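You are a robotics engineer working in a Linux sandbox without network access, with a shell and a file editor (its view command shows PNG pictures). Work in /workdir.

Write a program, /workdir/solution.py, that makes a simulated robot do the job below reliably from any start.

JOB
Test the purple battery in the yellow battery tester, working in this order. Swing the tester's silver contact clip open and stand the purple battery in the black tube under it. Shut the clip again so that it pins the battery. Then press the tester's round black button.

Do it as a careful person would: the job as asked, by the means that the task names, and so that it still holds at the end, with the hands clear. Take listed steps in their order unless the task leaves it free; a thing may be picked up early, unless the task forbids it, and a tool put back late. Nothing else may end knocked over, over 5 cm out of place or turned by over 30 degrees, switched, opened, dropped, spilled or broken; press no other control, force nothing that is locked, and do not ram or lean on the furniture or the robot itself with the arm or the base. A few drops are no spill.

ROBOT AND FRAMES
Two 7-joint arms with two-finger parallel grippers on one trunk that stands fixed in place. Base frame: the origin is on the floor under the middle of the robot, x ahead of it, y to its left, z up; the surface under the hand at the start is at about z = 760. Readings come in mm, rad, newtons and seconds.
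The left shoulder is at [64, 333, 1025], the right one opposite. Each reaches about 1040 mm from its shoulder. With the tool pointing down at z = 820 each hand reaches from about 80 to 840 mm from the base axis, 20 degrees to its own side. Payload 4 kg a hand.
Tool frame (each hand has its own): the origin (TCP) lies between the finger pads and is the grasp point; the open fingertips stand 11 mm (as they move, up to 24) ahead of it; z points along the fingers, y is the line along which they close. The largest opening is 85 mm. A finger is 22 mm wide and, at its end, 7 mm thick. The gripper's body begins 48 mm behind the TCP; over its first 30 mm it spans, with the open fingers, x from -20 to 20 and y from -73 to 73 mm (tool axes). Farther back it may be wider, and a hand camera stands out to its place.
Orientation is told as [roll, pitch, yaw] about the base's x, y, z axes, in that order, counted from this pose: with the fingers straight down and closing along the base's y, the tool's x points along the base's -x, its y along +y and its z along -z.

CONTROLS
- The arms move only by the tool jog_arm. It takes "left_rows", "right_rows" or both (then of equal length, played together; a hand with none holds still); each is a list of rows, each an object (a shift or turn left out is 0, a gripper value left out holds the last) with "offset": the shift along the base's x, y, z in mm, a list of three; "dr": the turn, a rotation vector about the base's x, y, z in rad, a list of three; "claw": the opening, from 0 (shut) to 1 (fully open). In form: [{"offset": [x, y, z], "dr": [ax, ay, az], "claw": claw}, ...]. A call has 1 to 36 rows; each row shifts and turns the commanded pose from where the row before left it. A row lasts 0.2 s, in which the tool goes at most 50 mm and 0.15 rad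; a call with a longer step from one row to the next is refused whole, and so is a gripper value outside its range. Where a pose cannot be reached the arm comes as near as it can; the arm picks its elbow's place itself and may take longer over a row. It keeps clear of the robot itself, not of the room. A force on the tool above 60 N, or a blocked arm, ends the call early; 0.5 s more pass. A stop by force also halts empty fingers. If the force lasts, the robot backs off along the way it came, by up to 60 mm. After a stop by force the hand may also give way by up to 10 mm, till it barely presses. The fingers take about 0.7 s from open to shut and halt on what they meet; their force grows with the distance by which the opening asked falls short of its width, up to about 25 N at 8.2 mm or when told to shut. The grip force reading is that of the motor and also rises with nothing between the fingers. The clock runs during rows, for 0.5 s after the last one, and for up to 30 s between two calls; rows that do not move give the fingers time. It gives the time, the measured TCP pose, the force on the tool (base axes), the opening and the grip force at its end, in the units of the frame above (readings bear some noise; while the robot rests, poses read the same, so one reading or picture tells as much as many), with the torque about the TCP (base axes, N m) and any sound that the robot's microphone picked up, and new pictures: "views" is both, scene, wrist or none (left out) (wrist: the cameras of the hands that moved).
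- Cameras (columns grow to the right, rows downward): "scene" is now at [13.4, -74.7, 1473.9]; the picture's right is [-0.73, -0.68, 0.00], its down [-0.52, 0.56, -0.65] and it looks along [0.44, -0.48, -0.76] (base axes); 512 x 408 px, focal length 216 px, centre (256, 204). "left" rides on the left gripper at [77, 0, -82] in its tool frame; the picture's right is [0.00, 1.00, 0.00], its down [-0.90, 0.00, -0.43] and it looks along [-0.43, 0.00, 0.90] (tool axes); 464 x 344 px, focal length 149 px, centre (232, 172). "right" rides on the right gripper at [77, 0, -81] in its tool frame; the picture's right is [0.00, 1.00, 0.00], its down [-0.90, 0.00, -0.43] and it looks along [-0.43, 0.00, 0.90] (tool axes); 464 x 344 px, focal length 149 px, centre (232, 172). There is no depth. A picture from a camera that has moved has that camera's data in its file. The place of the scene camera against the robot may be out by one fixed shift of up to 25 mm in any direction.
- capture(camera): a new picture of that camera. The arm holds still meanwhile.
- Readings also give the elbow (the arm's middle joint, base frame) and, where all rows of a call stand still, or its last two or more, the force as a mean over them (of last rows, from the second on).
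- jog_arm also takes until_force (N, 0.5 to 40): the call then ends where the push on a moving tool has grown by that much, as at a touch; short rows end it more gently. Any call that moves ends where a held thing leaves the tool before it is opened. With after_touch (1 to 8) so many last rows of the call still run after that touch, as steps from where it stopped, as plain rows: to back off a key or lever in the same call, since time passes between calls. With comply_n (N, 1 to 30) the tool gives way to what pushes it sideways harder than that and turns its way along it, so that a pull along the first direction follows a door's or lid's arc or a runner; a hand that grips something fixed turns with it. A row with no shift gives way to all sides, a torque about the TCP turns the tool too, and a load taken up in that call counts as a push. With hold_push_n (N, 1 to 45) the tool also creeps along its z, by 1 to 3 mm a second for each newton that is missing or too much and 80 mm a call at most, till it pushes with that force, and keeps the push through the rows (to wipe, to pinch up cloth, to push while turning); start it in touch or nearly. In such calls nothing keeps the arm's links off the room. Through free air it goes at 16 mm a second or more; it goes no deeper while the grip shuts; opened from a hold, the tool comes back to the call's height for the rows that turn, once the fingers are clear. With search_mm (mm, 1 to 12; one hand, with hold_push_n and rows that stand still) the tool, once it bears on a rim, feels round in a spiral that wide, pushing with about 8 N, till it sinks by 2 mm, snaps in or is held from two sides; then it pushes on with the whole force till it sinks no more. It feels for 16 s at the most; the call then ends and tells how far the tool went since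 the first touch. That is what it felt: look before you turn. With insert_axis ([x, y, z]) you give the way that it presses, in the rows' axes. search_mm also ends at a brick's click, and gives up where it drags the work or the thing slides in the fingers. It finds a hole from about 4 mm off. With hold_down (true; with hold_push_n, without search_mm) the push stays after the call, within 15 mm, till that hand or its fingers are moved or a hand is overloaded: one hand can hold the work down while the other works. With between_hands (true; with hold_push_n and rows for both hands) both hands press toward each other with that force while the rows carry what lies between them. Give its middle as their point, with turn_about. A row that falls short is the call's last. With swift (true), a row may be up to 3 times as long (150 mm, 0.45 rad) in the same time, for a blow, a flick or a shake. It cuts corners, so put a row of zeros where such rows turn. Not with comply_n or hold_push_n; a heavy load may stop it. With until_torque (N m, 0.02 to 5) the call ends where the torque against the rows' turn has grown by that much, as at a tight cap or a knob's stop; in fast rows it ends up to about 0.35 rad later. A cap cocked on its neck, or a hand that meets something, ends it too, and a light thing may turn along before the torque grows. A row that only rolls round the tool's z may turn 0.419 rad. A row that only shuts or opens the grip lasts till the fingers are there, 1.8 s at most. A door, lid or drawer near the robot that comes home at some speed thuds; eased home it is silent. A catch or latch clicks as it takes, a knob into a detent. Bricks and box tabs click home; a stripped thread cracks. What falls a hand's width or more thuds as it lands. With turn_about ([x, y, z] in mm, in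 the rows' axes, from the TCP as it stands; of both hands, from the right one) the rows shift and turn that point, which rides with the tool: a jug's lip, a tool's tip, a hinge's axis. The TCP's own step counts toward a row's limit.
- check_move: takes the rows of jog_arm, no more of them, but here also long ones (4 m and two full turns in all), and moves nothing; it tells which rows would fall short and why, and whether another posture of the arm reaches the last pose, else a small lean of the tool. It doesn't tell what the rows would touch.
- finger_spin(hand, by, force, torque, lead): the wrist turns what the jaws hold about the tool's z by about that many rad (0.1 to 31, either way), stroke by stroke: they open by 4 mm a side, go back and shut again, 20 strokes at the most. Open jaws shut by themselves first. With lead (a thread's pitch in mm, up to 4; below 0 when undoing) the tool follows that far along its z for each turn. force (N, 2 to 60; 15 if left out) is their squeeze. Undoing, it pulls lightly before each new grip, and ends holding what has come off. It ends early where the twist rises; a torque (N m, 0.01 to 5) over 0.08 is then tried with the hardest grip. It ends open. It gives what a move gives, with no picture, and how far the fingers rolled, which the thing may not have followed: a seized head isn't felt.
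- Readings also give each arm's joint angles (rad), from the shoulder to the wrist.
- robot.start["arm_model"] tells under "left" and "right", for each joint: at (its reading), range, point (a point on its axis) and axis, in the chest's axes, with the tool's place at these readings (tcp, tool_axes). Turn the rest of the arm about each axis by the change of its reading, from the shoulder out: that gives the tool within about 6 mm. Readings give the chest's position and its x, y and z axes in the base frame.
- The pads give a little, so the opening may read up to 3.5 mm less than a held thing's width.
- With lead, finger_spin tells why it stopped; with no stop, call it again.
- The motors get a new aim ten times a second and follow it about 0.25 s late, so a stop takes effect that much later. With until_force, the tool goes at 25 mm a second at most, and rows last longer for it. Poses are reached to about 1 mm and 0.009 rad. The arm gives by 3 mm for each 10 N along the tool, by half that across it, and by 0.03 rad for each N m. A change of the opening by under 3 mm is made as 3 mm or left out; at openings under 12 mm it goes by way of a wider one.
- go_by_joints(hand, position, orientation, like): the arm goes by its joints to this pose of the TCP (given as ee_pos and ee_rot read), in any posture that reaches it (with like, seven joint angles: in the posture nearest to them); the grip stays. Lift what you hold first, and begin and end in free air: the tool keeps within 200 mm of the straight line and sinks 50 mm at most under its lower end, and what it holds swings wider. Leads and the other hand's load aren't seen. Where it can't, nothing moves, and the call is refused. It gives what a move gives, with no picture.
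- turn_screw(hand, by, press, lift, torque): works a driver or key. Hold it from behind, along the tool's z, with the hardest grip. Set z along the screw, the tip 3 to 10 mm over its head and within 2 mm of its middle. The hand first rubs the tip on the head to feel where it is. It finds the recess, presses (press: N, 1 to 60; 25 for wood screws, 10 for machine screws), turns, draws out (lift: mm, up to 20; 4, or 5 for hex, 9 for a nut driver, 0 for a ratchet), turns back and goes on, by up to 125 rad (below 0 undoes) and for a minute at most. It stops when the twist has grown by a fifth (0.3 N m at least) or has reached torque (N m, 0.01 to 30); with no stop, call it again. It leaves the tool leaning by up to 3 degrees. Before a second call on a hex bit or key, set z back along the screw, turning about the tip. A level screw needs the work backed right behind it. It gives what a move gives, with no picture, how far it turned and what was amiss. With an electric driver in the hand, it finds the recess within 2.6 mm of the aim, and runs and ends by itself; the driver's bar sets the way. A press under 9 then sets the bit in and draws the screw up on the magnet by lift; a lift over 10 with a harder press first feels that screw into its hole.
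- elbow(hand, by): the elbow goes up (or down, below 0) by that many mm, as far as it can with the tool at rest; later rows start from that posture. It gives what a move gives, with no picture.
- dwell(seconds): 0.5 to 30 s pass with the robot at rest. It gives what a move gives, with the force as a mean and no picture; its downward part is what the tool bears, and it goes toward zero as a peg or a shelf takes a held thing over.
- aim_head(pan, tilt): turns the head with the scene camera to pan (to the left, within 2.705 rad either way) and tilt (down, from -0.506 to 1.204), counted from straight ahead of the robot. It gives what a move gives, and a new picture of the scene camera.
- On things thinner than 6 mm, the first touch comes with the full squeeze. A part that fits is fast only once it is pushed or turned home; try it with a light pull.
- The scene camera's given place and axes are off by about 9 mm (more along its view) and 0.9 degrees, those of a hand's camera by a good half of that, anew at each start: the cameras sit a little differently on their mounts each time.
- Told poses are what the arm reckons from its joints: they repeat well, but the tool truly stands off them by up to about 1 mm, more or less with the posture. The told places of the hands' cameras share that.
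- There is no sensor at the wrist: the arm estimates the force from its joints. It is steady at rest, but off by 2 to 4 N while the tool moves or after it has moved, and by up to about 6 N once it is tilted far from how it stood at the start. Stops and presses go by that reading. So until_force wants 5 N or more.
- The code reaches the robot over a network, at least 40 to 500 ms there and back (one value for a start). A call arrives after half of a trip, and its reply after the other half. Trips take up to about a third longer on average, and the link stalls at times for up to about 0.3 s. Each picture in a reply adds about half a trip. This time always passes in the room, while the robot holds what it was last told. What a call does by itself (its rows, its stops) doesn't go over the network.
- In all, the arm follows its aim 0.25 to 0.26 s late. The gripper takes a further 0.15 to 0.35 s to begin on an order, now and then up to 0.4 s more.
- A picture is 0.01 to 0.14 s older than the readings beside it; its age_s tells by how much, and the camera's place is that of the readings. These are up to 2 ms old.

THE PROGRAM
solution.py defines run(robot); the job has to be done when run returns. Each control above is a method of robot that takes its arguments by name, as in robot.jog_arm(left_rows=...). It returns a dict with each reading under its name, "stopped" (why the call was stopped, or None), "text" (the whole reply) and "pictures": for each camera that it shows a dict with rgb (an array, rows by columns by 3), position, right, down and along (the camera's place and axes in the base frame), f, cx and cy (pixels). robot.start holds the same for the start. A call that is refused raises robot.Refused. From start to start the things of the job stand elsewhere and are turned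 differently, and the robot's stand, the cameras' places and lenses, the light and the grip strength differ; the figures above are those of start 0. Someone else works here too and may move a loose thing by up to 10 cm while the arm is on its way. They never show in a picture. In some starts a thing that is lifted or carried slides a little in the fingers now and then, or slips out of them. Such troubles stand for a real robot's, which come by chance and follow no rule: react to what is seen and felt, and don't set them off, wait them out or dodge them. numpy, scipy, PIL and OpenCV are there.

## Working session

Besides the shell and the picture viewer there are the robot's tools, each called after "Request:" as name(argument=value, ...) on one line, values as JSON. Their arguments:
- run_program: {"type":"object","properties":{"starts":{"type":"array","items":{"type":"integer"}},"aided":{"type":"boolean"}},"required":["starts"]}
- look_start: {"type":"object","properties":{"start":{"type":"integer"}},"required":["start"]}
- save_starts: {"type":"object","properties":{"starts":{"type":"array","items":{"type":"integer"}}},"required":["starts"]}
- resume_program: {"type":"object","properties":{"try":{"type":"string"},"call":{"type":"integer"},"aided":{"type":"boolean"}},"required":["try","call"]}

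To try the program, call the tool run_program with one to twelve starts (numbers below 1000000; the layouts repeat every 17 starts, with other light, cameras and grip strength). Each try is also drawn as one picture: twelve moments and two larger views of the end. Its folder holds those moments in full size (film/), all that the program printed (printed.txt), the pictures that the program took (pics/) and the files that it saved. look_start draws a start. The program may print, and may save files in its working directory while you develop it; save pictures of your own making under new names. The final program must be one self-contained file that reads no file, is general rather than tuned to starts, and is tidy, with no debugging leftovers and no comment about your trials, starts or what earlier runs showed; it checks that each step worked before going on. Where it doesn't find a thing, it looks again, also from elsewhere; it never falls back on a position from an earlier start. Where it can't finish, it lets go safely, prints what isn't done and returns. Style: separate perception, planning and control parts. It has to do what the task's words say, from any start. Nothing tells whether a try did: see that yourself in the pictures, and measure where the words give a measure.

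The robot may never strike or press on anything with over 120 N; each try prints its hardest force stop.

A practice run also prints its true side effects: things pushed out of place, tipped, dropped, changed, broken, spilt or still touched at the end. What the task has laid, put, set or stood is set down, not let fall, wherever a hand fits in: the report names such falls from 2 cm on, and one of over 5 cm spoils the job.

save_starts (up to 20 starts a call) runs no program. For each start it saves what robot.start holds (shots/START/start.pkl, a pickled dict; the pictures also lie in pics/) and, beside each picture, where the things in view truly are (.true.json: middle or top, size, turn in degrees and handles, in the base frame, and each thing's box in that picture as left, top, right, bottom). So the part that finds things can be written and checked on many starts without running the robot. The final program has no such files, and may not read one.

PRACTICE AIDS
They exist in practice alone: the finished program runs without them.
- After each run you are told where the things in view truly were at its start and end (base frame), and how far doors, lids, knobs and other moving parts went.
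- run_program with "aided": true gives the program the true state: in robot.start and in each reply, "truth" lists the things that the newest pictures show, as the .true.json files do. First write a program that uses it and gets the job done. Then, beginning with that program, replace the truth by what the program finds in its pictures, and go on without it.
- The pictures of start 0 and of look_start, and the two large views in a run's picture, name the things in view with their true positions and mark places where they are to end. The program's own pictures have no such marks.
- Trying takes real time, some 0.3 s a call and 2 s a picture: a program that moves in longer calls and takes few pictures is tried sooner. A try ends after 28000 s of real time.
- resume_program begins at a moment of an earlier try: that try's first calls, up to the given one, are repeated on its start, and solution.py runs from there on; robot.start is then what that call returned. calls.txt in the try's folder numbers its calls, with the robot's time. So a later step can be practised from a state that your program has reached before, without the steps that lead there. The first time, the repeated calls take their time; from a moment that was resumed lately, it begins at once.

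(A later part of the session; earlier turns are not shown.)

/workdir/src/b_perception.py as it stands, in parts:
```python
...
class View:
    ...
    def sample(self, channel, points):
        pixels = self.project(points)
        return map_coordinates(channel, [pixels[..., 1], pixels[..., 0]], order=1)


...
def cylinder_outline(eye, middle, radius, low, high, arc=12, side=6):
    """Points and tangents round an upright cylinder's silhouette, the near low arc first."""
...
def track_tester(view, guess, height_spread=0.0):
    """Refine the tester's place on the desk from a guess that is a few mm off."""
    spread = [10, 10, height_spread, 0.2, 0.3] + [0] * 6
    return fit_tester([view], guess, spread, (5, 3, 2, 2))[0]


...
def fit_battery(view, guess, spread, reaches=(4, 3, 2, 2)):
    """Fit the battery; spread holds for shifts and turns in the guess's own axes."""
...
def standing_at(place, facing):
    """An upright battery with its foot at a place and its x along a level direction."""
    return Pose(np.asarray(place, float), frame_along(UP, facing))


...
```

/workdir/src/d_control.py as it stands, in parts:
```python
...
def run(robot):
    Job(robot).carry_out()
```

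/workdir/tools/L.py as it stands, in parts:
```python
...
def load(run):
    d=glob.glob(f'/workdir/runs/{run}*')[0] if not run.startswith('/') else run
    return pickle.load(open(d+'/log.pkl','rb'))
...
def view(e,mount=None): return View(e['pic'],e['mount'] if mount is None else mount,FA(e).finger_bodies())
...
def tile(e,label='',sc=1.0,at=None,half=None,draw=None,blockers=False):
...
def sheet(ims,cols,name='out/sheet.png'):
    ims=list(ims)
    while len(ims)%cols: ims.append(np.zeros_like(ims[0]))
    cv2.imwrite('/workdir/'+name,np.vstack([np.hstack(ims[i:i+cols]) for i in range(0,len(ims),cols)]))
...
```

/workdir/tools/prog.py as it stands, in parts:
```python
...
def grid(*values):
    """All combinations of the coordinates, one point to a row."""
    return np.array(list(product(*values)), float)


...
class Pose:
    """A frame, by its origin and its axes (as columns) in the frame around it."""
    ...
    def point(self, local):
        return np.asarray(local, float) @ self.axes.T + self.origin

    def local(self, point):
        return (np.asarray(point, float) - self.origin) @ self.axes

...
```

Request:
run_program(starts=[100,101,102,103,104,105,106,107])

```text
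start 100: the program ran to its end; ended at 121 s after 94 calls; force stops 0; side effects: none; picture: runs/013_start100/film.png
truly, at the start (base frame, mm): tester contact clip middle [387.0, -528.0, 840.0], turned to -0.0 degrees (shut 0.0, open 100.0); rechargeable battery middle [481.0, -352.0, 785.0], turned -92.0 degrees; tester well top [388.0, -527.0, 790.0], turned -45.0 degrees; test button middle [422.0, -571.0, 791.0], slid to -0.0 (shut 0.0, open 2.0); battery tester middle [401.0, -556.0, 799.0], turned -45.0 degrees; blunt pencil middle [619.0, -479.0, 764.0], turned -135.0 degrees; rechargeable battery middle [217.0, -571.0, 785.0], turned -45.0 degrees; blunt pencil middle [631.0, -491.0, 764.0], turned -135.0 degrees; blunt pencil middle [644.0, -504.0, 764.0], turned -135.0 degrees; blunt pencil middle [657.0, -517.0, 764.0], turned -135.0 degrees; play button middle [513.0, -795.0, 803.0], slid to -0.0 (shut 0.0, open 2.0); rechargeable battery middle [732.0, -315.0, 785.0], turned -45.0 degrees
truly, at the end (base frame, mm): tester contact clip middle [388.0, -528.0, 841.0], turned to 3.8 degrees (shut 0.0, open 100.0); rechargeable battery middle [389.0, -526.0, 815.0], turned -87.0 degrees; tester well top [389.0, -527.0, 790.0], turned -44.0 degrees; test button middle [424.0, -570.0, 791.0], slid to -0.0 (shut 0.0, open 2.0); battery tester middle [402.0, -556.0, 799.0], turned -44.0 degrees; rechargeable battery middle [217.0, -571.0, 785.0], turned -45.0 degrees; blunt pencil middle [619.0, -479.0, 764.0], turned -135.0 degrees; blunt pencil middle [631.0, -491.0, 764.0], turned -135.0 degrees; answering machine middle [544.0, -799.0, 781.0], turned -135.0 degrees; stapler arm middle [206.0, -814.0, 801.0], turned to -0.0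 degrees (shut 0.0, open 9.0); blunt pencil middle [644.0, -504.0, 764.0], turned -135.0 degrees; blunt pencil middle [657.0, -517.0, 764.0], turned -135.0 degrees; shavings drawer middle [794.0, -512.0, 776.0], slid to 0.0 (shut 0.0, open 50.0)
truly, parts that move: tester contact clip turns from 0 (shut) to 100 (open) degrees: -0 at the start, -0 to 100 on the way, 3.8 at the end; test button slides from 0 (shut) to 2 (open) mm: -0 at the start, -0 to 2.5 on the way, -0 at the end; play button slides from 0 (shut) to 2 (open) mm: -0 at the start, -0 to -0 on the way, -0 at the end; erase button slides from 0 (shut) to 2 (open) mm: -0 at the start, -0 to -0 on the way, -0 at the end; stapler arm turns from 0 (shut) to 9 (open) degrees: -0 at the start, -0 to -0 on the way, -0 at the end; shavings drawer slides from 0 (shut) to 50 (open) mm: 0 at the start, 0 to 0 on the way, 0 at the end
Next: open the clip.
Next: stand the battery in the tube.
Next: shut the clip.
Next: press the button.
Done: the battery is pinned in the tester and the button was pressed.

start 101: the program ran to its end; ended at 135 s after 94 calls; force stops 0; side effects: none; picture: runs/013_start101/film.png
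truly, at the start (base frame, mm): tester contact clip middle [448.0, -584.0, 840.0], turned to -0.0 degrees (shut 0.0, open 100.0); rechargeable battery middle [378.0, -419.0, 785.0], turned -49.0 degrees; tester well top [449.0, -583.0, 790.0], turned -45.0 degrees; test button middle [483.0, -627.0, 791.0], slid to -0.0 (shut 0.0, open 2.0); battery tester middle [462.0, -613.0, 799.0], turned -45.0 degrees; play button middle [548.0, -760.0, 803.0], slid to -0.0 (shut 0.0, open 2.0); erase button middle [521.0, -787.0, 803.0], slid to -0.0 (shut 0.0, open 2.0); rechargeable battery middle [278.0, -627.0, 785.0], turned -45.0 degrees; answering machine middle [580.0, -764.0, 781.0], turned -135.0 degrees; stapler arm middle [242.0, -778.0, 801.0], turned to -0.0 degrees (shut 0.0, open 9.0); stapler middle [240.0, -778.0, 776.0], turned -25.0 degrees; coins drawer middle [681.0, -892.0, 1099.0], slid to 0.0 (shut 0.0, open 125.0); blunt pencil middle [654.0, -443.0, 764.0], turned -135.0 degrees; blunt pencil middle [667.0, -456.0, 764.0], turned -135.0 degrees; blunt pencil middle [680.0, -469.0, 764.0], turned -135.0 degrees; blunt pencil middle [692.0, -482.0, 764.0], turned -135.0 degrees
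truly, at the end (base frame, mm): tester contact clip middle [446.0, -584.0, 841.0], turned to 3.8 degrees (shut 0.0, open 100.0); rechargeable battery middle [447.0, -583.0, 815.0], turned -47.0 degrees; tester well top [447.0, -583.0, 790.0], turned -43.0 degrees; test button middle [483.0, -625.0, 791.0], slid to -0.0 (shut 0.0, open 2.0); battery tester middle [461.0, -612.0, 799.0], turned -43.0 degrees; play button middle [548.0, -760.0, 803.0], slid to -0.0 (shut 0.0, open 2.0); rechargeable battery middle [278.0, -627.0, 785.0], turned -45.0 degrees; erase button middle [521.0, -787.0, 803.0], slid to -0.0 (shut 0.0, open 2.0); answering machine middle [580.0, -764.0, 781.0], turned -135.0 degrees; blunt pencil middle [654.0, -443.0, 764.0], turned -135.0 degrees; blunt pencil middle [667.0, -456.0, 764.0], turned -135.0 degrees; blunt pencil middle [680.0, -469.0, 764.0], turned -135.0 degrees; blunt pencil middle [692.0, -482.0, 764.0], turned -135.0 degrees; desk calendar middle [516.0, -983.0, 825.0], turned -145.0 degrees; answering machine cord middle [702.0, -882.0, 786.0]; coins drawer middle [681.0, -892.0, 1099.0], slid to 0.0 (shut 0.0, open 125.0)
truly, parts that move: tester contact clip turns from 0 (shut) to 100 (open) degrees: -0 at the start, -0 to 100 on the way, 3.8 at the end; test button slides from 0 (shut) to 2 (open) mm: -0 at the start, -0 to 2.5 on the way, -0 at the end; play button slides from 0 (shut) to 2 (open) mm: -0 at the start, -0 to -0 on the way, -0 at the end; erase button slides from 0 (shut) to 2 (open) mm: -0 at the start, -0 to -0 on the way, -0 at the end; stapler arm turns from 0 (shut) to 9 (open) degrees: -0 at the start, -0 to -0 on the way, -0 at the end; coins drawer slides from 0 (shut) to 125 (open) mm: 0 at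 the start, 0 to 0 on the way, 0 at the end; shavings drawer slides from 0 (shut) to 50 (open) mm: 0 at the start, 0 to 0 on the way, 0 at the end; fuses drawer slides from 0 (shut) to 125 (open) mm: 0 at the start, 0 to 0 on the way, 0 at the end
Next: open the clip.
Next: stand the battery in the tube.
Next: shut the clip.
Next: press the button.
Done: the battery is pinned in the tester and the button was pressed.

start 102: the program ran to its end; ended at 126 s after 94 calls; force stops 0; side effects: none; picture: runs/013_start102/film.png
truly, at the start (base frame, mm): tester contact clip middle [414.0, -484.0, 840.0], turned to -0.0 degrees (shut 0.0, open 100.0); rechargeable battery middle [497.0, -304.0, 785.0], turned 16.0 degrees; tester well top [415.0, -483.0, 790.0], turned -45.0 degrees; test button middle [449.0, -527.0, 791.0], slid to -0.0 (shut 0.0, open 2.0); battery tester middle [428.0, -512.0, 799.0], turned -45.0 degrees; rechargeable battery middle [244.0, -527.0, 785.0], turned -45.0 degrees; blunt pencil middle [654.0, -443.0, 764.0], turned -135.0 degrees; play button middle [548.0, -760.0, 803.0], slid to -0.0 (shut 0.0, open 2.0); blunt pencil middle [667.0, -456.0, 764.0], turned -135.0 degrees; blunt pencil middle [680.0, -469.0, 764.0], turned -135.0 degrees; erase button middle [521.0, -787.0, 803.0], slid to -0.0 (shut 0.0, open 2.0); stapler arm middle [242.0, -778.0, 801.0], turned to -0.0 degrees (shut 0.0, open 9.0)
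truly, at the end (base frame, mm): tester contact clip middle [413.0, -487.0, 841.0], turned to 3.8 degrees (shut 0.0, open 100.0); rechargeable battery middle [414.0, -486.0, 815.0], turned 16.0 degrees; tester well top [414.0, -486.0, 790.0], turned -43.0 degrees; test button middle [450.0, -528.0, 791.0], slid to -0.0 (shut 0.0, open 2.0); battery tester middle [428.0, -515.0, 799.0], turned -43.0 degrees; rechargeable battery middle [244.0, -527.0, 785.0], turned -45.0 degrees; blunt pencil middle [654.0, -443.0, 764.0], turned -135.0 degrees; blunt pencil middle [667.0, -456.0, 764.0], turned -135.0 degrees; answering machine middle [580.0, -763.0, 781.0], turned -135.0 degrees; blunt pencil middle [680.0, -469.0, 764.0], turned -135.0 degrees; blunt pencil middle [692.0, -481.0, 764.0], turned -135.0 degrees
truly, parts that move: tester contact clip turns from 0 (shut) to 100 (open) degrees: -0 at the start, -0 to 100 on the way, 3.8 at the end; test button slides from 0 (shut) to 2 (open) mm: -0 at the start, -0 to 2.5 on the way, -0 at the end; play button slides from 0 (shut) to 2 (open) mm: -0 at the start, -0 to -0 on the way, -0 at the end; erase button slides from 0 (shut) to 2 (open) mm: -0 at the start, -0 to -0 on the way, -0 at the end; stapler arm turns from 0 (shut) to 9 (open) degrees: -0 at the start, -0 to -0 on the way, -0 at the end; shavings drawer slides from 0 (shut) to 50 (open) mm: 0 at the start, 0 to 0 on the way, 0 at the end
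Next: open the clip.
Next: stand the battery in the tube.
Next: shut the clip.
Next: press the button.
Done: the battery is pinned in the tester and the button was pressed.

start 103: the program ran to its end; ended at 131 s after 94 calls; force stops 0; side effects: none; picture: runs/013_start103/film.png
truly, at the start (base frame, mm): tester contact clip middle [448.0, -584.0, 840.0], turned to -0.0 degrees (shut 0.0, open 100.0); rechargeable battery middle [415.0, -394.0, 785.0], turned -111.0 degrees; tester well top [449.0, -583.0, 790.0], turned -45.0 degrees; test button middle [483.0, -627.0, 791.0], slid to -0.0 (shut 0.0, open 2.0); battery tester middle [462.0, -613.0, 799.0], turned -45.0 degrees; rechargeable battery middle [278.0, -627.0, 785.0], turned -45.0 degrees; play button middle [548.0, -760.0, 803.0], slid to -0.0 (shut 0.0, open 2.0); erase button middle [521.0, -787.0, 803.0], slid to -0.0 (shut 0.0, open 2.0); stapler arm middle [242.0, -778.0, 801.0], turned to -0.0 degrees (shut 0.0, open 9.0); answering machine middle [580.0, -764.0, 781.0], turned -135.0 degrees; stapler middle [240.0, -778.0, 776.0], turned -25.0 degrees; blunt pencil middle [654.0, -443.0, 764.0], turned -135.0 degrees; blunt pencil middle [667.0, -456.0, 764.0], turned -135.0 degrees; blunt pencil middle [680.0, -469.0, 764.0], turned -135.0 degrees; coins drawer middle [681.0, -892.0, 1099.0], slid to 0.0 (shut 0.0, open 125.0); blunt pencil middle [692.0, -482.0, 764.0], turned -135.0 degrees
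truly, at the end (base frame, mm): tester contact clip middle [448.0, -584.0, 841.0], turned to 3.8 degrees (shut 0.0, open 100.0); rechargeable battery middle [449.0, -583.0, 815.0], turned -108.0 degrees; tester well top [449.0, -583.0, 790.0], turned -45.0 degrees; test button middle [482.0, -627.0, 791.0], slid to -0.0 (shut 0.0, open 2.0); battery tester middle [461.0, -612.0, 799.0], turned -45.0 degrees; rechargeable battery middle [278.0, -627.0, 785.0], turned -45.0 degrees; play button middle [548.0, -760.0, 803.0], slid to -0.0 (shut 0.0, open 2.0); erase button middle [521.0, -787.0, 803.0], slid to -0.0 (shut 0.0, open 2.0); answering machine middle [580.0, -764.0, 781.0], turned -135.0 degrees; blunt pencil middle [654.0, -443.0, 764.0], turned -135.0 degrees; blunt pencil middle [667.0, -456.0, 764.0], turned -135.0 degrees; blunt pencil middle [680.0, -469.0, 764.0], turned -135.0 degrees; blunt pencil middle [692.0, -482.0, 764.0], turned -135.0 degrees; desk calendar middle [516.0, -983.0, 825.0], turned -145.0 degrees; answering machine cord middle [702.0, -882.0, 786.0]; coins drawer middle [681.0, -892.0, 1099.0], slid to 0.0 (shut 0.0, open 125.0)
truly, parts that move: tester contact clip turns from 0 (shut) to 100 (open) degrees: -0 at the start, -0 to 100 on the way, 3.8 at the end; test button slides from 0 (shut) to 2 (open) mm: -0 at the start, -0 to 2.5 on the way, -0 at the end; play button slides from 0 (shut) to 2 (open) mm: -0 at the start, -0 to -0 on the way, -0 at the end; erase button slides from 0 (shut) to 2 (open) mm: -0 at the start, -0 to -0 on the way, -0 at the end; stapler arm turns from 0 (shut) to 9 (open) degrees: -0 at the start, -0 to -0 on the way, -0 at the end; coins drawer slides from 0 (shut) to 125 (open) mm: 0 at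 the start, 0 to 0 on the way, 0 at the end; shavings drawer slides from 0 (shut) to 50 (open) mm: 0 at the start, 0 to 0 on the way, 0 at the end; fuses drawer slides from 0 (shut) to 125 (open) mm: 0 at the start, 0 to 0 on the way, 0 at the end
Next: open the clip.
Next: stand the battery in the tube.
Next: shut the clip.
Next: press the button.
Done: the battery is pinned in the tester and the button was pressed.

start 104: the program ran to its end; ended at 133 s after 94 calls; force stops 0; side effects: none; picture: runs/013_start104/film.png
truly, at the start (base frame, mm): tester contact clip middle [487.0, -475.0, 840.0], turned to -0.0 degrees (shut 0.0, open 100.0); rechargeable battery middle [535.0, -325.0, 785.0], turned 63.0 degrees; tester well top [488.0, -474.0, 790.0], turned -45.0 degrees; test button middle [522.0, -517.0, 791.0], slid to -0.0 (shut 0.0, open 2.0); battery tester middle [501.0, -503.0, 799.0], turned -45.0 degrees; rechargeable battery middle [317.0, -517.0, 785.0], turned -45.0 degrees; play button middle [513.0, -725.0, 803.0], slid to -0.0 (shut 0.0, open 2.0); erase button middle [486.0, -751.0, 803.0], slid to -0.0 (shut 0.0, open 2.0); blunt pencil middle [619.0, -408.0, 764.0], turned -135.0 degrees; blunt pencil middle [632.0, -420.0, 764.0], turned -135.0 degrees; blunt pencil middle [644.0, -433.0, 764.0], turned -135.0 degrees; answering machine middle [545.0, -728.0, 781.0], turned -135.0 degrees; blunt pencil middle [657.0, -446.0, 764.0], turned -135.0 degrees; fuses drawer middle [740.0, -763.0, 1099.0], slid to 0.0 (shut 0.0, open 125.0); coins drawer middle [646.0, -857.0, 1099.0], slid to 0.0 (shut 0.0, open 125.0); stapler arm middle [207.0, -743.0, 801.0], turned to -0.0 degrees (shut 0.0, open 9.0)
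truly, at the end (base frame, mm): tester contact clip middle [486.0, -475.0, 841.0], turned to 3.8 degrees (shut 0.0, open 100.0); rechargeable battery middle [487.0, -474.0, 815.0], turned 66.0 degrees; tester well top [487.0, -474.0, 790.0], turned -45.0 degrees; test button middle [521.0, -517.0, 791.0], slid to -0.0 (shut 0.0, open 2.0); battery tester middle [500.0, -503.0, 799.0], turned -45.0 degrees; rechargeable battery middle [317.0, -517.0, 785.0], turned -45.0 degrees; play button middle [513.0, -725.0, 803.0], slid to -0.0 (shut 0.0, open 2.0); blunt pencil middle [619.0, -408.0, 764.0], turned -135.0 degrees; blunt pencil middle [632.0, -420.0, 764.0], turned -135.0 degrees; blunt pencil middle [644.0, -433.0, 764.0], turned -135.0 degrees; blunt pencil middle [657.0, -446.0, 764.0], turned -135.0 degrees; answering machine middle [545.0, -728.0, 781.0], turned -135.0 degrees; shavings drawer middle [795.0, -441.0, 776.0], slid to 0.0 (shut 0.0, open 50.0); electric pencil sharpener middle [813.0, -459.0, 810.0], turned -135.0 degrees; rechargeable battery middle [732.0, -244.0, 785.0], turned -45.0 degrees; fuses drawer middle [740.0, -763.0, 1099.0], slid to 0.0 (shut 0.0, open 125.0)
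truly, parts that move: tester contact clip turns from 0 (shut) to 100 (open) degrees: -0 at the start, -0 to 100 on the way, 3.8 at the end; test button slides from 0 (shut) to 2 (open) mm: -0 at the start, -0 to 2 on the way, -0 at the end; play button slides from 0 (shut) to 2 (open) mm: -0 at the start, -0 to -0 on the way, -0 at the end; erase button slides from 0 (shut) to 2 (open) mm: -0 at the start, -0 to -0 on the way, -0 at the end; fuses drawer slides from 0 (shut) to 125 (open) mm: 0 at the start, 0 to 0 on the way, 0 at the end; coins drawer slides from 0 (shut) to 125 (open) mm: 0 at the start, 0 to 0 on the way, 0 at the end; stapler arm turns from 0 (shut) to 9 (open) degrees: -0 at the start, -0 to -0 on the way, -0 at the end; shavings drawer slides from 0 (shut) to 50 (open) mm: 0 at the start, 0 to 0 on the way, 0 at the end
Next: open the clip.
Next: stand the battery in the tube.
Next: shut the clip.
Next: press the button.
Done: the battery is pinned in the tester and the button was pressed.

start 105: the program ran to its end; ended at 123 s after 94 calls; force stops 0; side effects: none; picture: runs/013_start105/film.png
truly, at the start (base frame, mm): tester contact clip middle [509.0, -523.0, 840.0], turned to -0.0 degrees (shut 0.0, open 100.0); rechargeable battery middle [449.0, -577.0, 785.0], turned 139.0 degrees; tester well top [510.0, -522.0, 790.0], turned -45.0 degrees; test button middle [544.0, -566.0, 791.0], slid to -0.0 (shut 0.0, open 2.0); rechargeable battery middle [339.0, -566.0, 785.0], turned -45.0 degrees; battery tester middle [523.0, -552.0, 799.0], turned -45.0 degrees; stapler arm middle [242.0, -778.0, 801.0], turned to -0.0 degrees (shut 0.0, open 9.0); play button middle [548.0, -760.0, 803.0], slid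 to -0.0 (shut 0.0, open 2.0); stapler middle [241.0, -778.0, 776.0], turned -25.0 degrees; erase button middle [521.0, -787.0, 803.0], slid to -0.0 (shut 0.0, open 2.0); blunt pencil middle [654.0, -443.0, 764.0], turned -135.0 degrees; blunt pencil middle [667.0, -456.0, 764.0], turned -135.0 degrees; answering machine middle [580.0, -763.0, 781.0], turned -135.0 degrees; blunt pencil middle [680.0, -469.0, 764.0], turned -135.0 degrees; blunt pencil middle [692.0, -481.0, 764.0], turned -135.0 degrees; rechargeable battery middle [767.0, -279.0, 785.0], turned -45.0 degrees
truly, at the end (base frame, mm): tester contact clip middle [507.0, -524.0, 841.0], turned to 3.8 degrees (shut 0.0, open 100.0); rechargeable battery middle [508.0, -524.0, 815.0], turned 138.0 degrees; tester well top [508.0, -523.0, 790.0], turned -44.0 degrees; test button middle [544.0, -566.0, 791.0], slid to -0.0 (shut 0.0, open 2.0); battery tester middle [522.0, -552.0, 799.0], turned -44.0 degrees; rechargeable battery middle [339.0, -566.0, 785.0], turned -45.0 degrees; play button middle [548.0, -760.0, 803.0], slid to -0.0 (shut 0.0, open 2.0); answering machine middle [580.0, -763.0, 781.0], turned -135.0 degrees; blunt pencil middle [654.0, -443.0, 764.0], turned -135.0 degrees; blunt pencil middle [667.0, -456.0, 764.0], turned -135.0 degrees; blunt pencil middle [680.0, -469.0, 764.0], turned -135.0 degrees; blunt pencil middle [692.0, -481.0, 764.0], turned -135.0 degrees; shavings drawer middle [830.0, -476.0, 776.0], slid to 0.0 (shut 0.0, open 50.0); electric pencil sharpener middle [849.0, -495.0, 810.0], turned -135.0 degrees; fuses drawer middle [775.0, -798.0, 1099.0], slid to 0.0 (shut 0.0, open 125.0); coins drawer middle [681.0, -892.0, 1099.0], slid to 0.0 (shut 0.0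, open 125.0)
truly, parts that move: tester contact clip turns from 0 (shut) to 100 (open) degrees: -0 at the start, -0 to 100 on the way, 3.8 at the end; test button slides from 0 (shut) to 2 (open) mm: -0 at the start, -0 to 2.5 on the way, -0 at the end; stapler arm turns from 0 (shut) to 9 (open) degrees: -0 at the start, -0 to -0 on the way, -0 at the end; play button slides from 0 (shut) to 2 (open) mm: -0 at the start, -0 to -0 on the way, -0 at the end; erase button slides from 0 (shut) to 2 (open) mm: -0 at the start, -0 to -0 on the way, -0 at the end; shavings drawer slides from 0 (shut) to 50 (open) mm: 0 at the start, 0 to 0 on the way, 0 at the end; fuses drawer slides from 0 (shut) to 125 (open) mm: 0 at the start, 0 to 0 on the way, 0 at the end; coins drawer slides from 0 (shut) to 125 (open) mm: 0 at the start, 0 to 0 on the way, 0 at the end
Next: open the clip.
Next: stand the battery in the tube.
Next: shut the clip.
Next: press the button.
Done: the battery is pinned in the tester and the button was pressed.

start 106: the program ran to its end; ended at 157 s after 109 calls; force stops 0; side effects: none; picture: runs/013_start106/film.png
truly, at the start (base frame, mm): tester contact clip middle [420.0, -490.0, 840.0], turned to -0.0 degrees (shut 0.0, open 100.0); rechargeable battery middle [508.0, -419.0, 785.0], turned 158.0 degrees; tester well top [421.0, -489.0, 790.0], turned -45.0 degrees; test button middle [455.0, -533.0, 791.0], slid to -0.0 (shut 0.0, open 2.0); battery tester middle [434.0, -519.0, 799.0], turned -45.0 degrees; rechargeable battery middle [250.0, -533.0, 785.0], turned -45.0 degrees; play button middle [548.0, -760.0, 803.0], slid to -0.0 (shut 0.0, open 2.0); erase button middle [521.0, -787.0, 803.0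], slid to -0.0 (shut 0.0, open 2.0); stapler arm middle [242.0, -778.0, 801.0], turned to -0.0 degrees (shut 0.0, open 9.0); answering machine middle [580.0, -764.0, 781.0], turned -135.0 degrees; stapler middle [240.0, -778.0, 776.0], turned -25.0 degrees; coins drawer middle [681.0, -892.0, 1099.0], slid to 0.0 (shut 0.0, open 125.0); fuses drawer middle [775.0, -798.0, 1099.0], slid to 0.0 (shut 0.0, open 125.0); buttons drawer middle [587.0, -986.0, 1099.0], slid to 0.0 (shut 0.0, open 125.0); blunt pencil middle [654.0, -443.0, 764.0], turned -135.0 degrees; blunt pencil middle [667.0, -456.0, 764.0], turned -135.0 degrees
truly, at the end (base frame, mm): tester contact clip middle [422.0, -489.0, 841.0], turned to 3.8 degrees (shut 0.0, open 100.0); rechargeable battery middle [423.0, -488.0, 815.0], turned 92.0 degrees; tester well top [423.0, -488.0, 790.0], turned -44.0 degrees; test button middle [458.0, -531.0, 791.0], slid to -0.0 (shut 0.0, open 2.0); battery tester middle [437.0, -518.0, 799.0], turned -44.0 degrees; rechargeable battery middle [250.0, -533.0, 785.0], turned -45.0 degrees; blunt pencil middle [654.0, -443.0, 764.0], turned -135.0 degrees; blunt pencil middle [667.0, -456.0, 764.0], turned -135.0 degrees; answering machine middle [580.0, -764.0, 781.0], turned -135.0 degrees; blunt pencil middle [680.0, -469.0, 764.0], turned -135.0 degrees; blunt pencil middle [692.0, -482.0, 764.0], turned -135.0 degrees; shavings drawer middle [830.0, -476.0, 776.0], slid to 0.0 (shut 0.0, open 50.0)
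truly, parts that move: tester contact clip turns from 0 (shut) to 100 (open) degrees: -0 at the start, -0 to 100 on the way, 3.8 at the end; test button slides from 0 (shut) to 2 (open) mm: -0 at the start, -0 to 2.5 on the way, -0 at the end; play button slides from 0 (shut) to 2 (open) mm: -0 at the start, -0 to -0 on the way, -0 at the end; erase button slides from 0 (shut) to 2 (open) mm: -0 at the start, -0 to -0 on the way, -0 at the end; stapler arm turns from 0 (shut) to 9 (open) degrees: -0 at the start, -0 to -0 on the way, -0 at the end; coins drawer slides from 0 (shut) to 125 (open) mm: 0 at the start, 0 to 0 on the way, 0 at the end; fuses drawer slides from 0 (shut) to 125 (open) mm: 0 at the start, 0 to 0 on the way, 0 at the end; buttons drawer slides from 0 (shut) to 125 (open) mm: 0 at the start, 0 to 0 on the way, 0 at the end
Next: open the clip.
Next: stand the battery in the tube.
Setback: the battery was moved.
Next: stand the battery in the tube.
Next: shut the clip.
Next: press the button.
Done: the battery is pinned in the tester and the button was pressed.

start 107: the program ran to its end; ended at 182 s after 128 calls; force stops 0; side effects: none; picture: runs/013_start107/film.png
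truly, at the start (base frame, mm): tester contact clip middle [348.0, -489.0, 840.0], turned to -0.0 degrees (shut 0.0, open 100.0); rechargeable battery middle [317.0, -436.0, 785.0], turned -64.0 degrees; tester well top [349.0, -488.0, 790.0], turned -45.0 degrees; test button middle [383.0, -532.0, 791.0], slid to -0.0 (shut 0.0, open 2.0); battery tester middle [362.0, -518.0, 799.0], turned -45.0 degrees; blunt pencil middle [583.0, -443.0, 764.0], turned -135.0 degrees; blunt pencil middle [596.0, -456.0, 764.0], turned -135.0 degrees; blunt pencil middle [609.0, -469.0, 764.0], turned -135.0 degrees; blunt pencil middle [622.0, -482.0, 764.0], turned -135.0 degrees; rechargeable battery middle [728.0, -247.0, 785.0], turned -45.0 degrees; rechargeable battery middle [697.0, -279.0, 785.0], turned -45.0 degrees; play button middle [477.0, -760.0, 803.0], slid to -0.0 (shut 0.0, open 2.0); erase button middle [450.0, -787.0, 803.0], slid to -0.0 (shut 0.0, open 2.0); electric pencil sharpener middle [778.0, -495.0, 810.0], turned -135.0 degrees; answering machine middle [509.0, -764.0, 781.0], turned -135.0 degrees; fuses drawer middle [704.0, -798.0, 1099.0], slid to 0.0 (shut 0.0, open 125.0)
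truly, at the end (base frame, mm): tester contact clip middle [360.0, -479.0, 856.0], turned to 100.0 degrees (shut 0.0, open 100.0); rechargeable battery middle [351.0, -489.0, 815.0], turned 44.0 degrees; tester well top [350.0, -489.0, 790.0], turned -44.0 degrees; battery tester middle [363.0, -519.0, 799.0], turned -44.0 degrees; rechargeable battery middle [178.0, -532.0, 785.0], turned -45.0 degrees; blunt pencil middle [583.0, -443.0, 764.0], turned -135.0 degrees; blunt pencil middle [596.0, -456.0, 764.0], turned -135.0 degrees; blunt pencil middle [609.0, -469.0, 764.0], turned -135.0 degrees; blunt pencil middle [622.0, -482.0, 764.0], turned -135.0 degrees; play button middle [477.0, -760.0, 803.0], slid to -0.0 (shut 0.0, open 2.0); erase button middle [450.0, -787.0, 803.0], slid to -0.0 (shut 0.0, open 2.0); answering machine middle [509.0, -764.0, 781.0], turned -135.0 degrees; stapler arm middle [171.0, -778.0, 801.0], turned to -0.0 degrees (shut 0.0, open 9.0); rechargeable battery middle [697.0, -279.0, 785.0], turned -45.0 degrees; stapler middle [170.0, -778.0, 776.0], turned -25.0 degrees; rechargeable battery middle [728.0, -247.0, 785.0], turned -45.0 degrees
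truly, parts that move: tester contact clip turns from 0 (shut) to 100 (open) degrees: -0 at the start, -0 to 100 on the way, 100 at the end; test button slides from 0 (shut) to 2 (open) mm: -0 at the start, -0 to -0 on the way, -0 at the end; play button slides from 0 (shut) to 2 (open) mm: -0 at the start, -0 to -0 on the way, -0 at the end; erase button slides from 0 (shut) to 2 (open) mm: -0 at the start, -0 to -0 on the way, -0 at the end; fuses drawer slides from 0 (shut) to 125 (open) mm: 0 at the start, 0 to 0 on the way, 0 at the end; stapler arm turns from 0 (shut) to 9 (open) degrees: -0 at the start, -0 to -0 on the way, -0 at the end; shavings drawer slides from 0 (shut) to 50 (open) mm: 0 at the start, 0 to 0 on the way, 0 at the end
Next: open the clip.
Next: stand the battery in the tube.
Setback: the battery was moved.
Next: stand the battery in the tube.
Setback: the battery was moved.
Next: stand the battery in the tube.
Setback: the battery was moved.
Next: stand the battery in the tube.
Setback: the battery was moved.
Next: stand the battery in the tube.
Setback: the battery was moved.
Next: stand the battery in the tube.
Setback: the battery was moved.
Next: stand the battery in the tube.
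Next: shut the clip.
Setback: the tester is no longer where it was.
Not done: shut the clip, press the button
```

```bash
cd /workdir && export OMP_NUM_THREADS=1 OPENBLAS_NUM_THREADS=1 && python - <<'E'
import sys;sys.path.insert(0,'tools')
from L import *
ims=[]
for run,xy in(('013_start106',(508,-419)),('013_start107',(317,-436))):
    L,C=load(run)
    for i,e in enumerate(L):
        last=i+1<len(L) and 'inspect' in L[i+1]['tag']
        if 'follow_battery' in e['tag'] or 'find_battery' in e['tag']:
            G=standing_at((*xy,e['desk']),np.eye(3)[0]); v=view(e)
            f=fit_battery(v,G,(4,4,0,0,0,0))
            sl=f.pose.point(grid((-3, 0, 3), (-3, 0, 3), np.linspace(4, 24, 6)))
            print(run[-3:],i,e['tag'][-12:],f.pose.origin-G.origin,round(f.support,2),np.percentile(v.sample(v.purpleness,sl),[50,75,90]),'LAST' if last else '')
            if last and len(ims)<7:
                p,_=cylinder_outline(f.pose.local(v.camera.origin),(0,0),7,0,49)
                ims.append(tile(e,run[-3:]+' '+str(i),6,G.point([0,0,25]),28,f.pose.point(p)))
e=L[-1]; v=view(e); T=Pose(*e['tester']); print(e['tag'],[round(track_tester(view(x),Pose(*x['tester'])).support,2) for x in L[-3:]])
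ims.append(tile(e,'shut',3,T.point([-5,0,40]),56,None,True))
sheet(ims,4)
E
```

```text
106 12 ry/look_from [0.28 0.26 0.  ] 0.81 [0.25 0.28 0.29] 
106 13 llow_battery [-0.31 -0.52  0.  ] 0.85 [0.19 0.26 0.28] 
106 14 llow_battery [ 0.33 -0.53  0.  ] 0.9 [0.28 0.3  0.31] 
106 15 llow_battery [ 0.46 -1.    0.  ] 0.58 [0.17 0.22 0.32] LAST
106 18 ry/look_from [0.39 0.84 0.  ] 0.96 [0.28 0.3  0.3 ] 
106 19 llow_battery [ 0.19 -0.09  0.  ] 0.85 [0.21 0.28 0.32] 
106 20 llow_battery [ 0.2  -0.63  0.  ] 0.77 [0.28 0.3  0.31] 
106 21 llow_battery [ 0.36 -0.81  0.  ] 0.6 [0.26 0.28 0.31] 
107 12 ry/look_from [0.72 0.83 0.  ] 0.92 [0.17 0.21 0.24] 
107 13 llow_battery [ 0.33 -0.03  0.  ] 0.0 [-0.13 -0.09 -0.06] LAST
107 16 ry/look_from [1.08 1.09 0.  ] 0.92 [0.17 0.22 0.27] 
107 17 llow_battery [ 0.19 -0.22  0.  ] 0.0 [-0.15 -0.1  -0.07] LAST
107 20 ry/look_from [1.38 0.8  0.  ] 0.92 [0.17 0.22 0.24] 
107 21 llow_battery [0.82 0.13 0.  ] 0.0 [-0.15 -0.12 -0.1 ] LAST
107 24 ry/look_from [1.11 0.57 0.  ] 1.0 [0.14 0.2  0.23] 
107 25 llow_battery [0.42 0.16 0.  ] 0.0 [-0.13 -0.08 -0.04] LAST
107 28 ry/look_from [1.35 0.74 0.  ] 0.96 [0.16 0.22 0.24] 
107 29 llow_battery [ 0.62 -0.05  0.  ] 0.0 [-0.14 -0.09 -0.05] LAST
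107 32 ry/look_from [1.06 0.88 0.  ] 0.98 [0.15 0.21 0.23] 
107 33 llow_battery [0.7  0.05 0.  ] 0.0 [-0.14 -0.1  -0.06] LAST
107 36 ry/look_from [1.29 0.73 0.  ] 0.98 [0.17 0.22 0.24] 
107 37 llow_battery [0.75 0.41 0.  ] 0.98 [0.12 0.24 0.3 ] 
107 38 llow_battery [ 0.61 -0.21  0.  ] 0.98 [0.33 0.36 0.37] 
107 39 llow_battery [ 0.46 -0.19  0.  ] 1.0 [0.39 0.41 0.42] 
shut_clip/swing_clip/approach [np.float64(0.99), np.float64(0.9), np.float64(0.75)]
```

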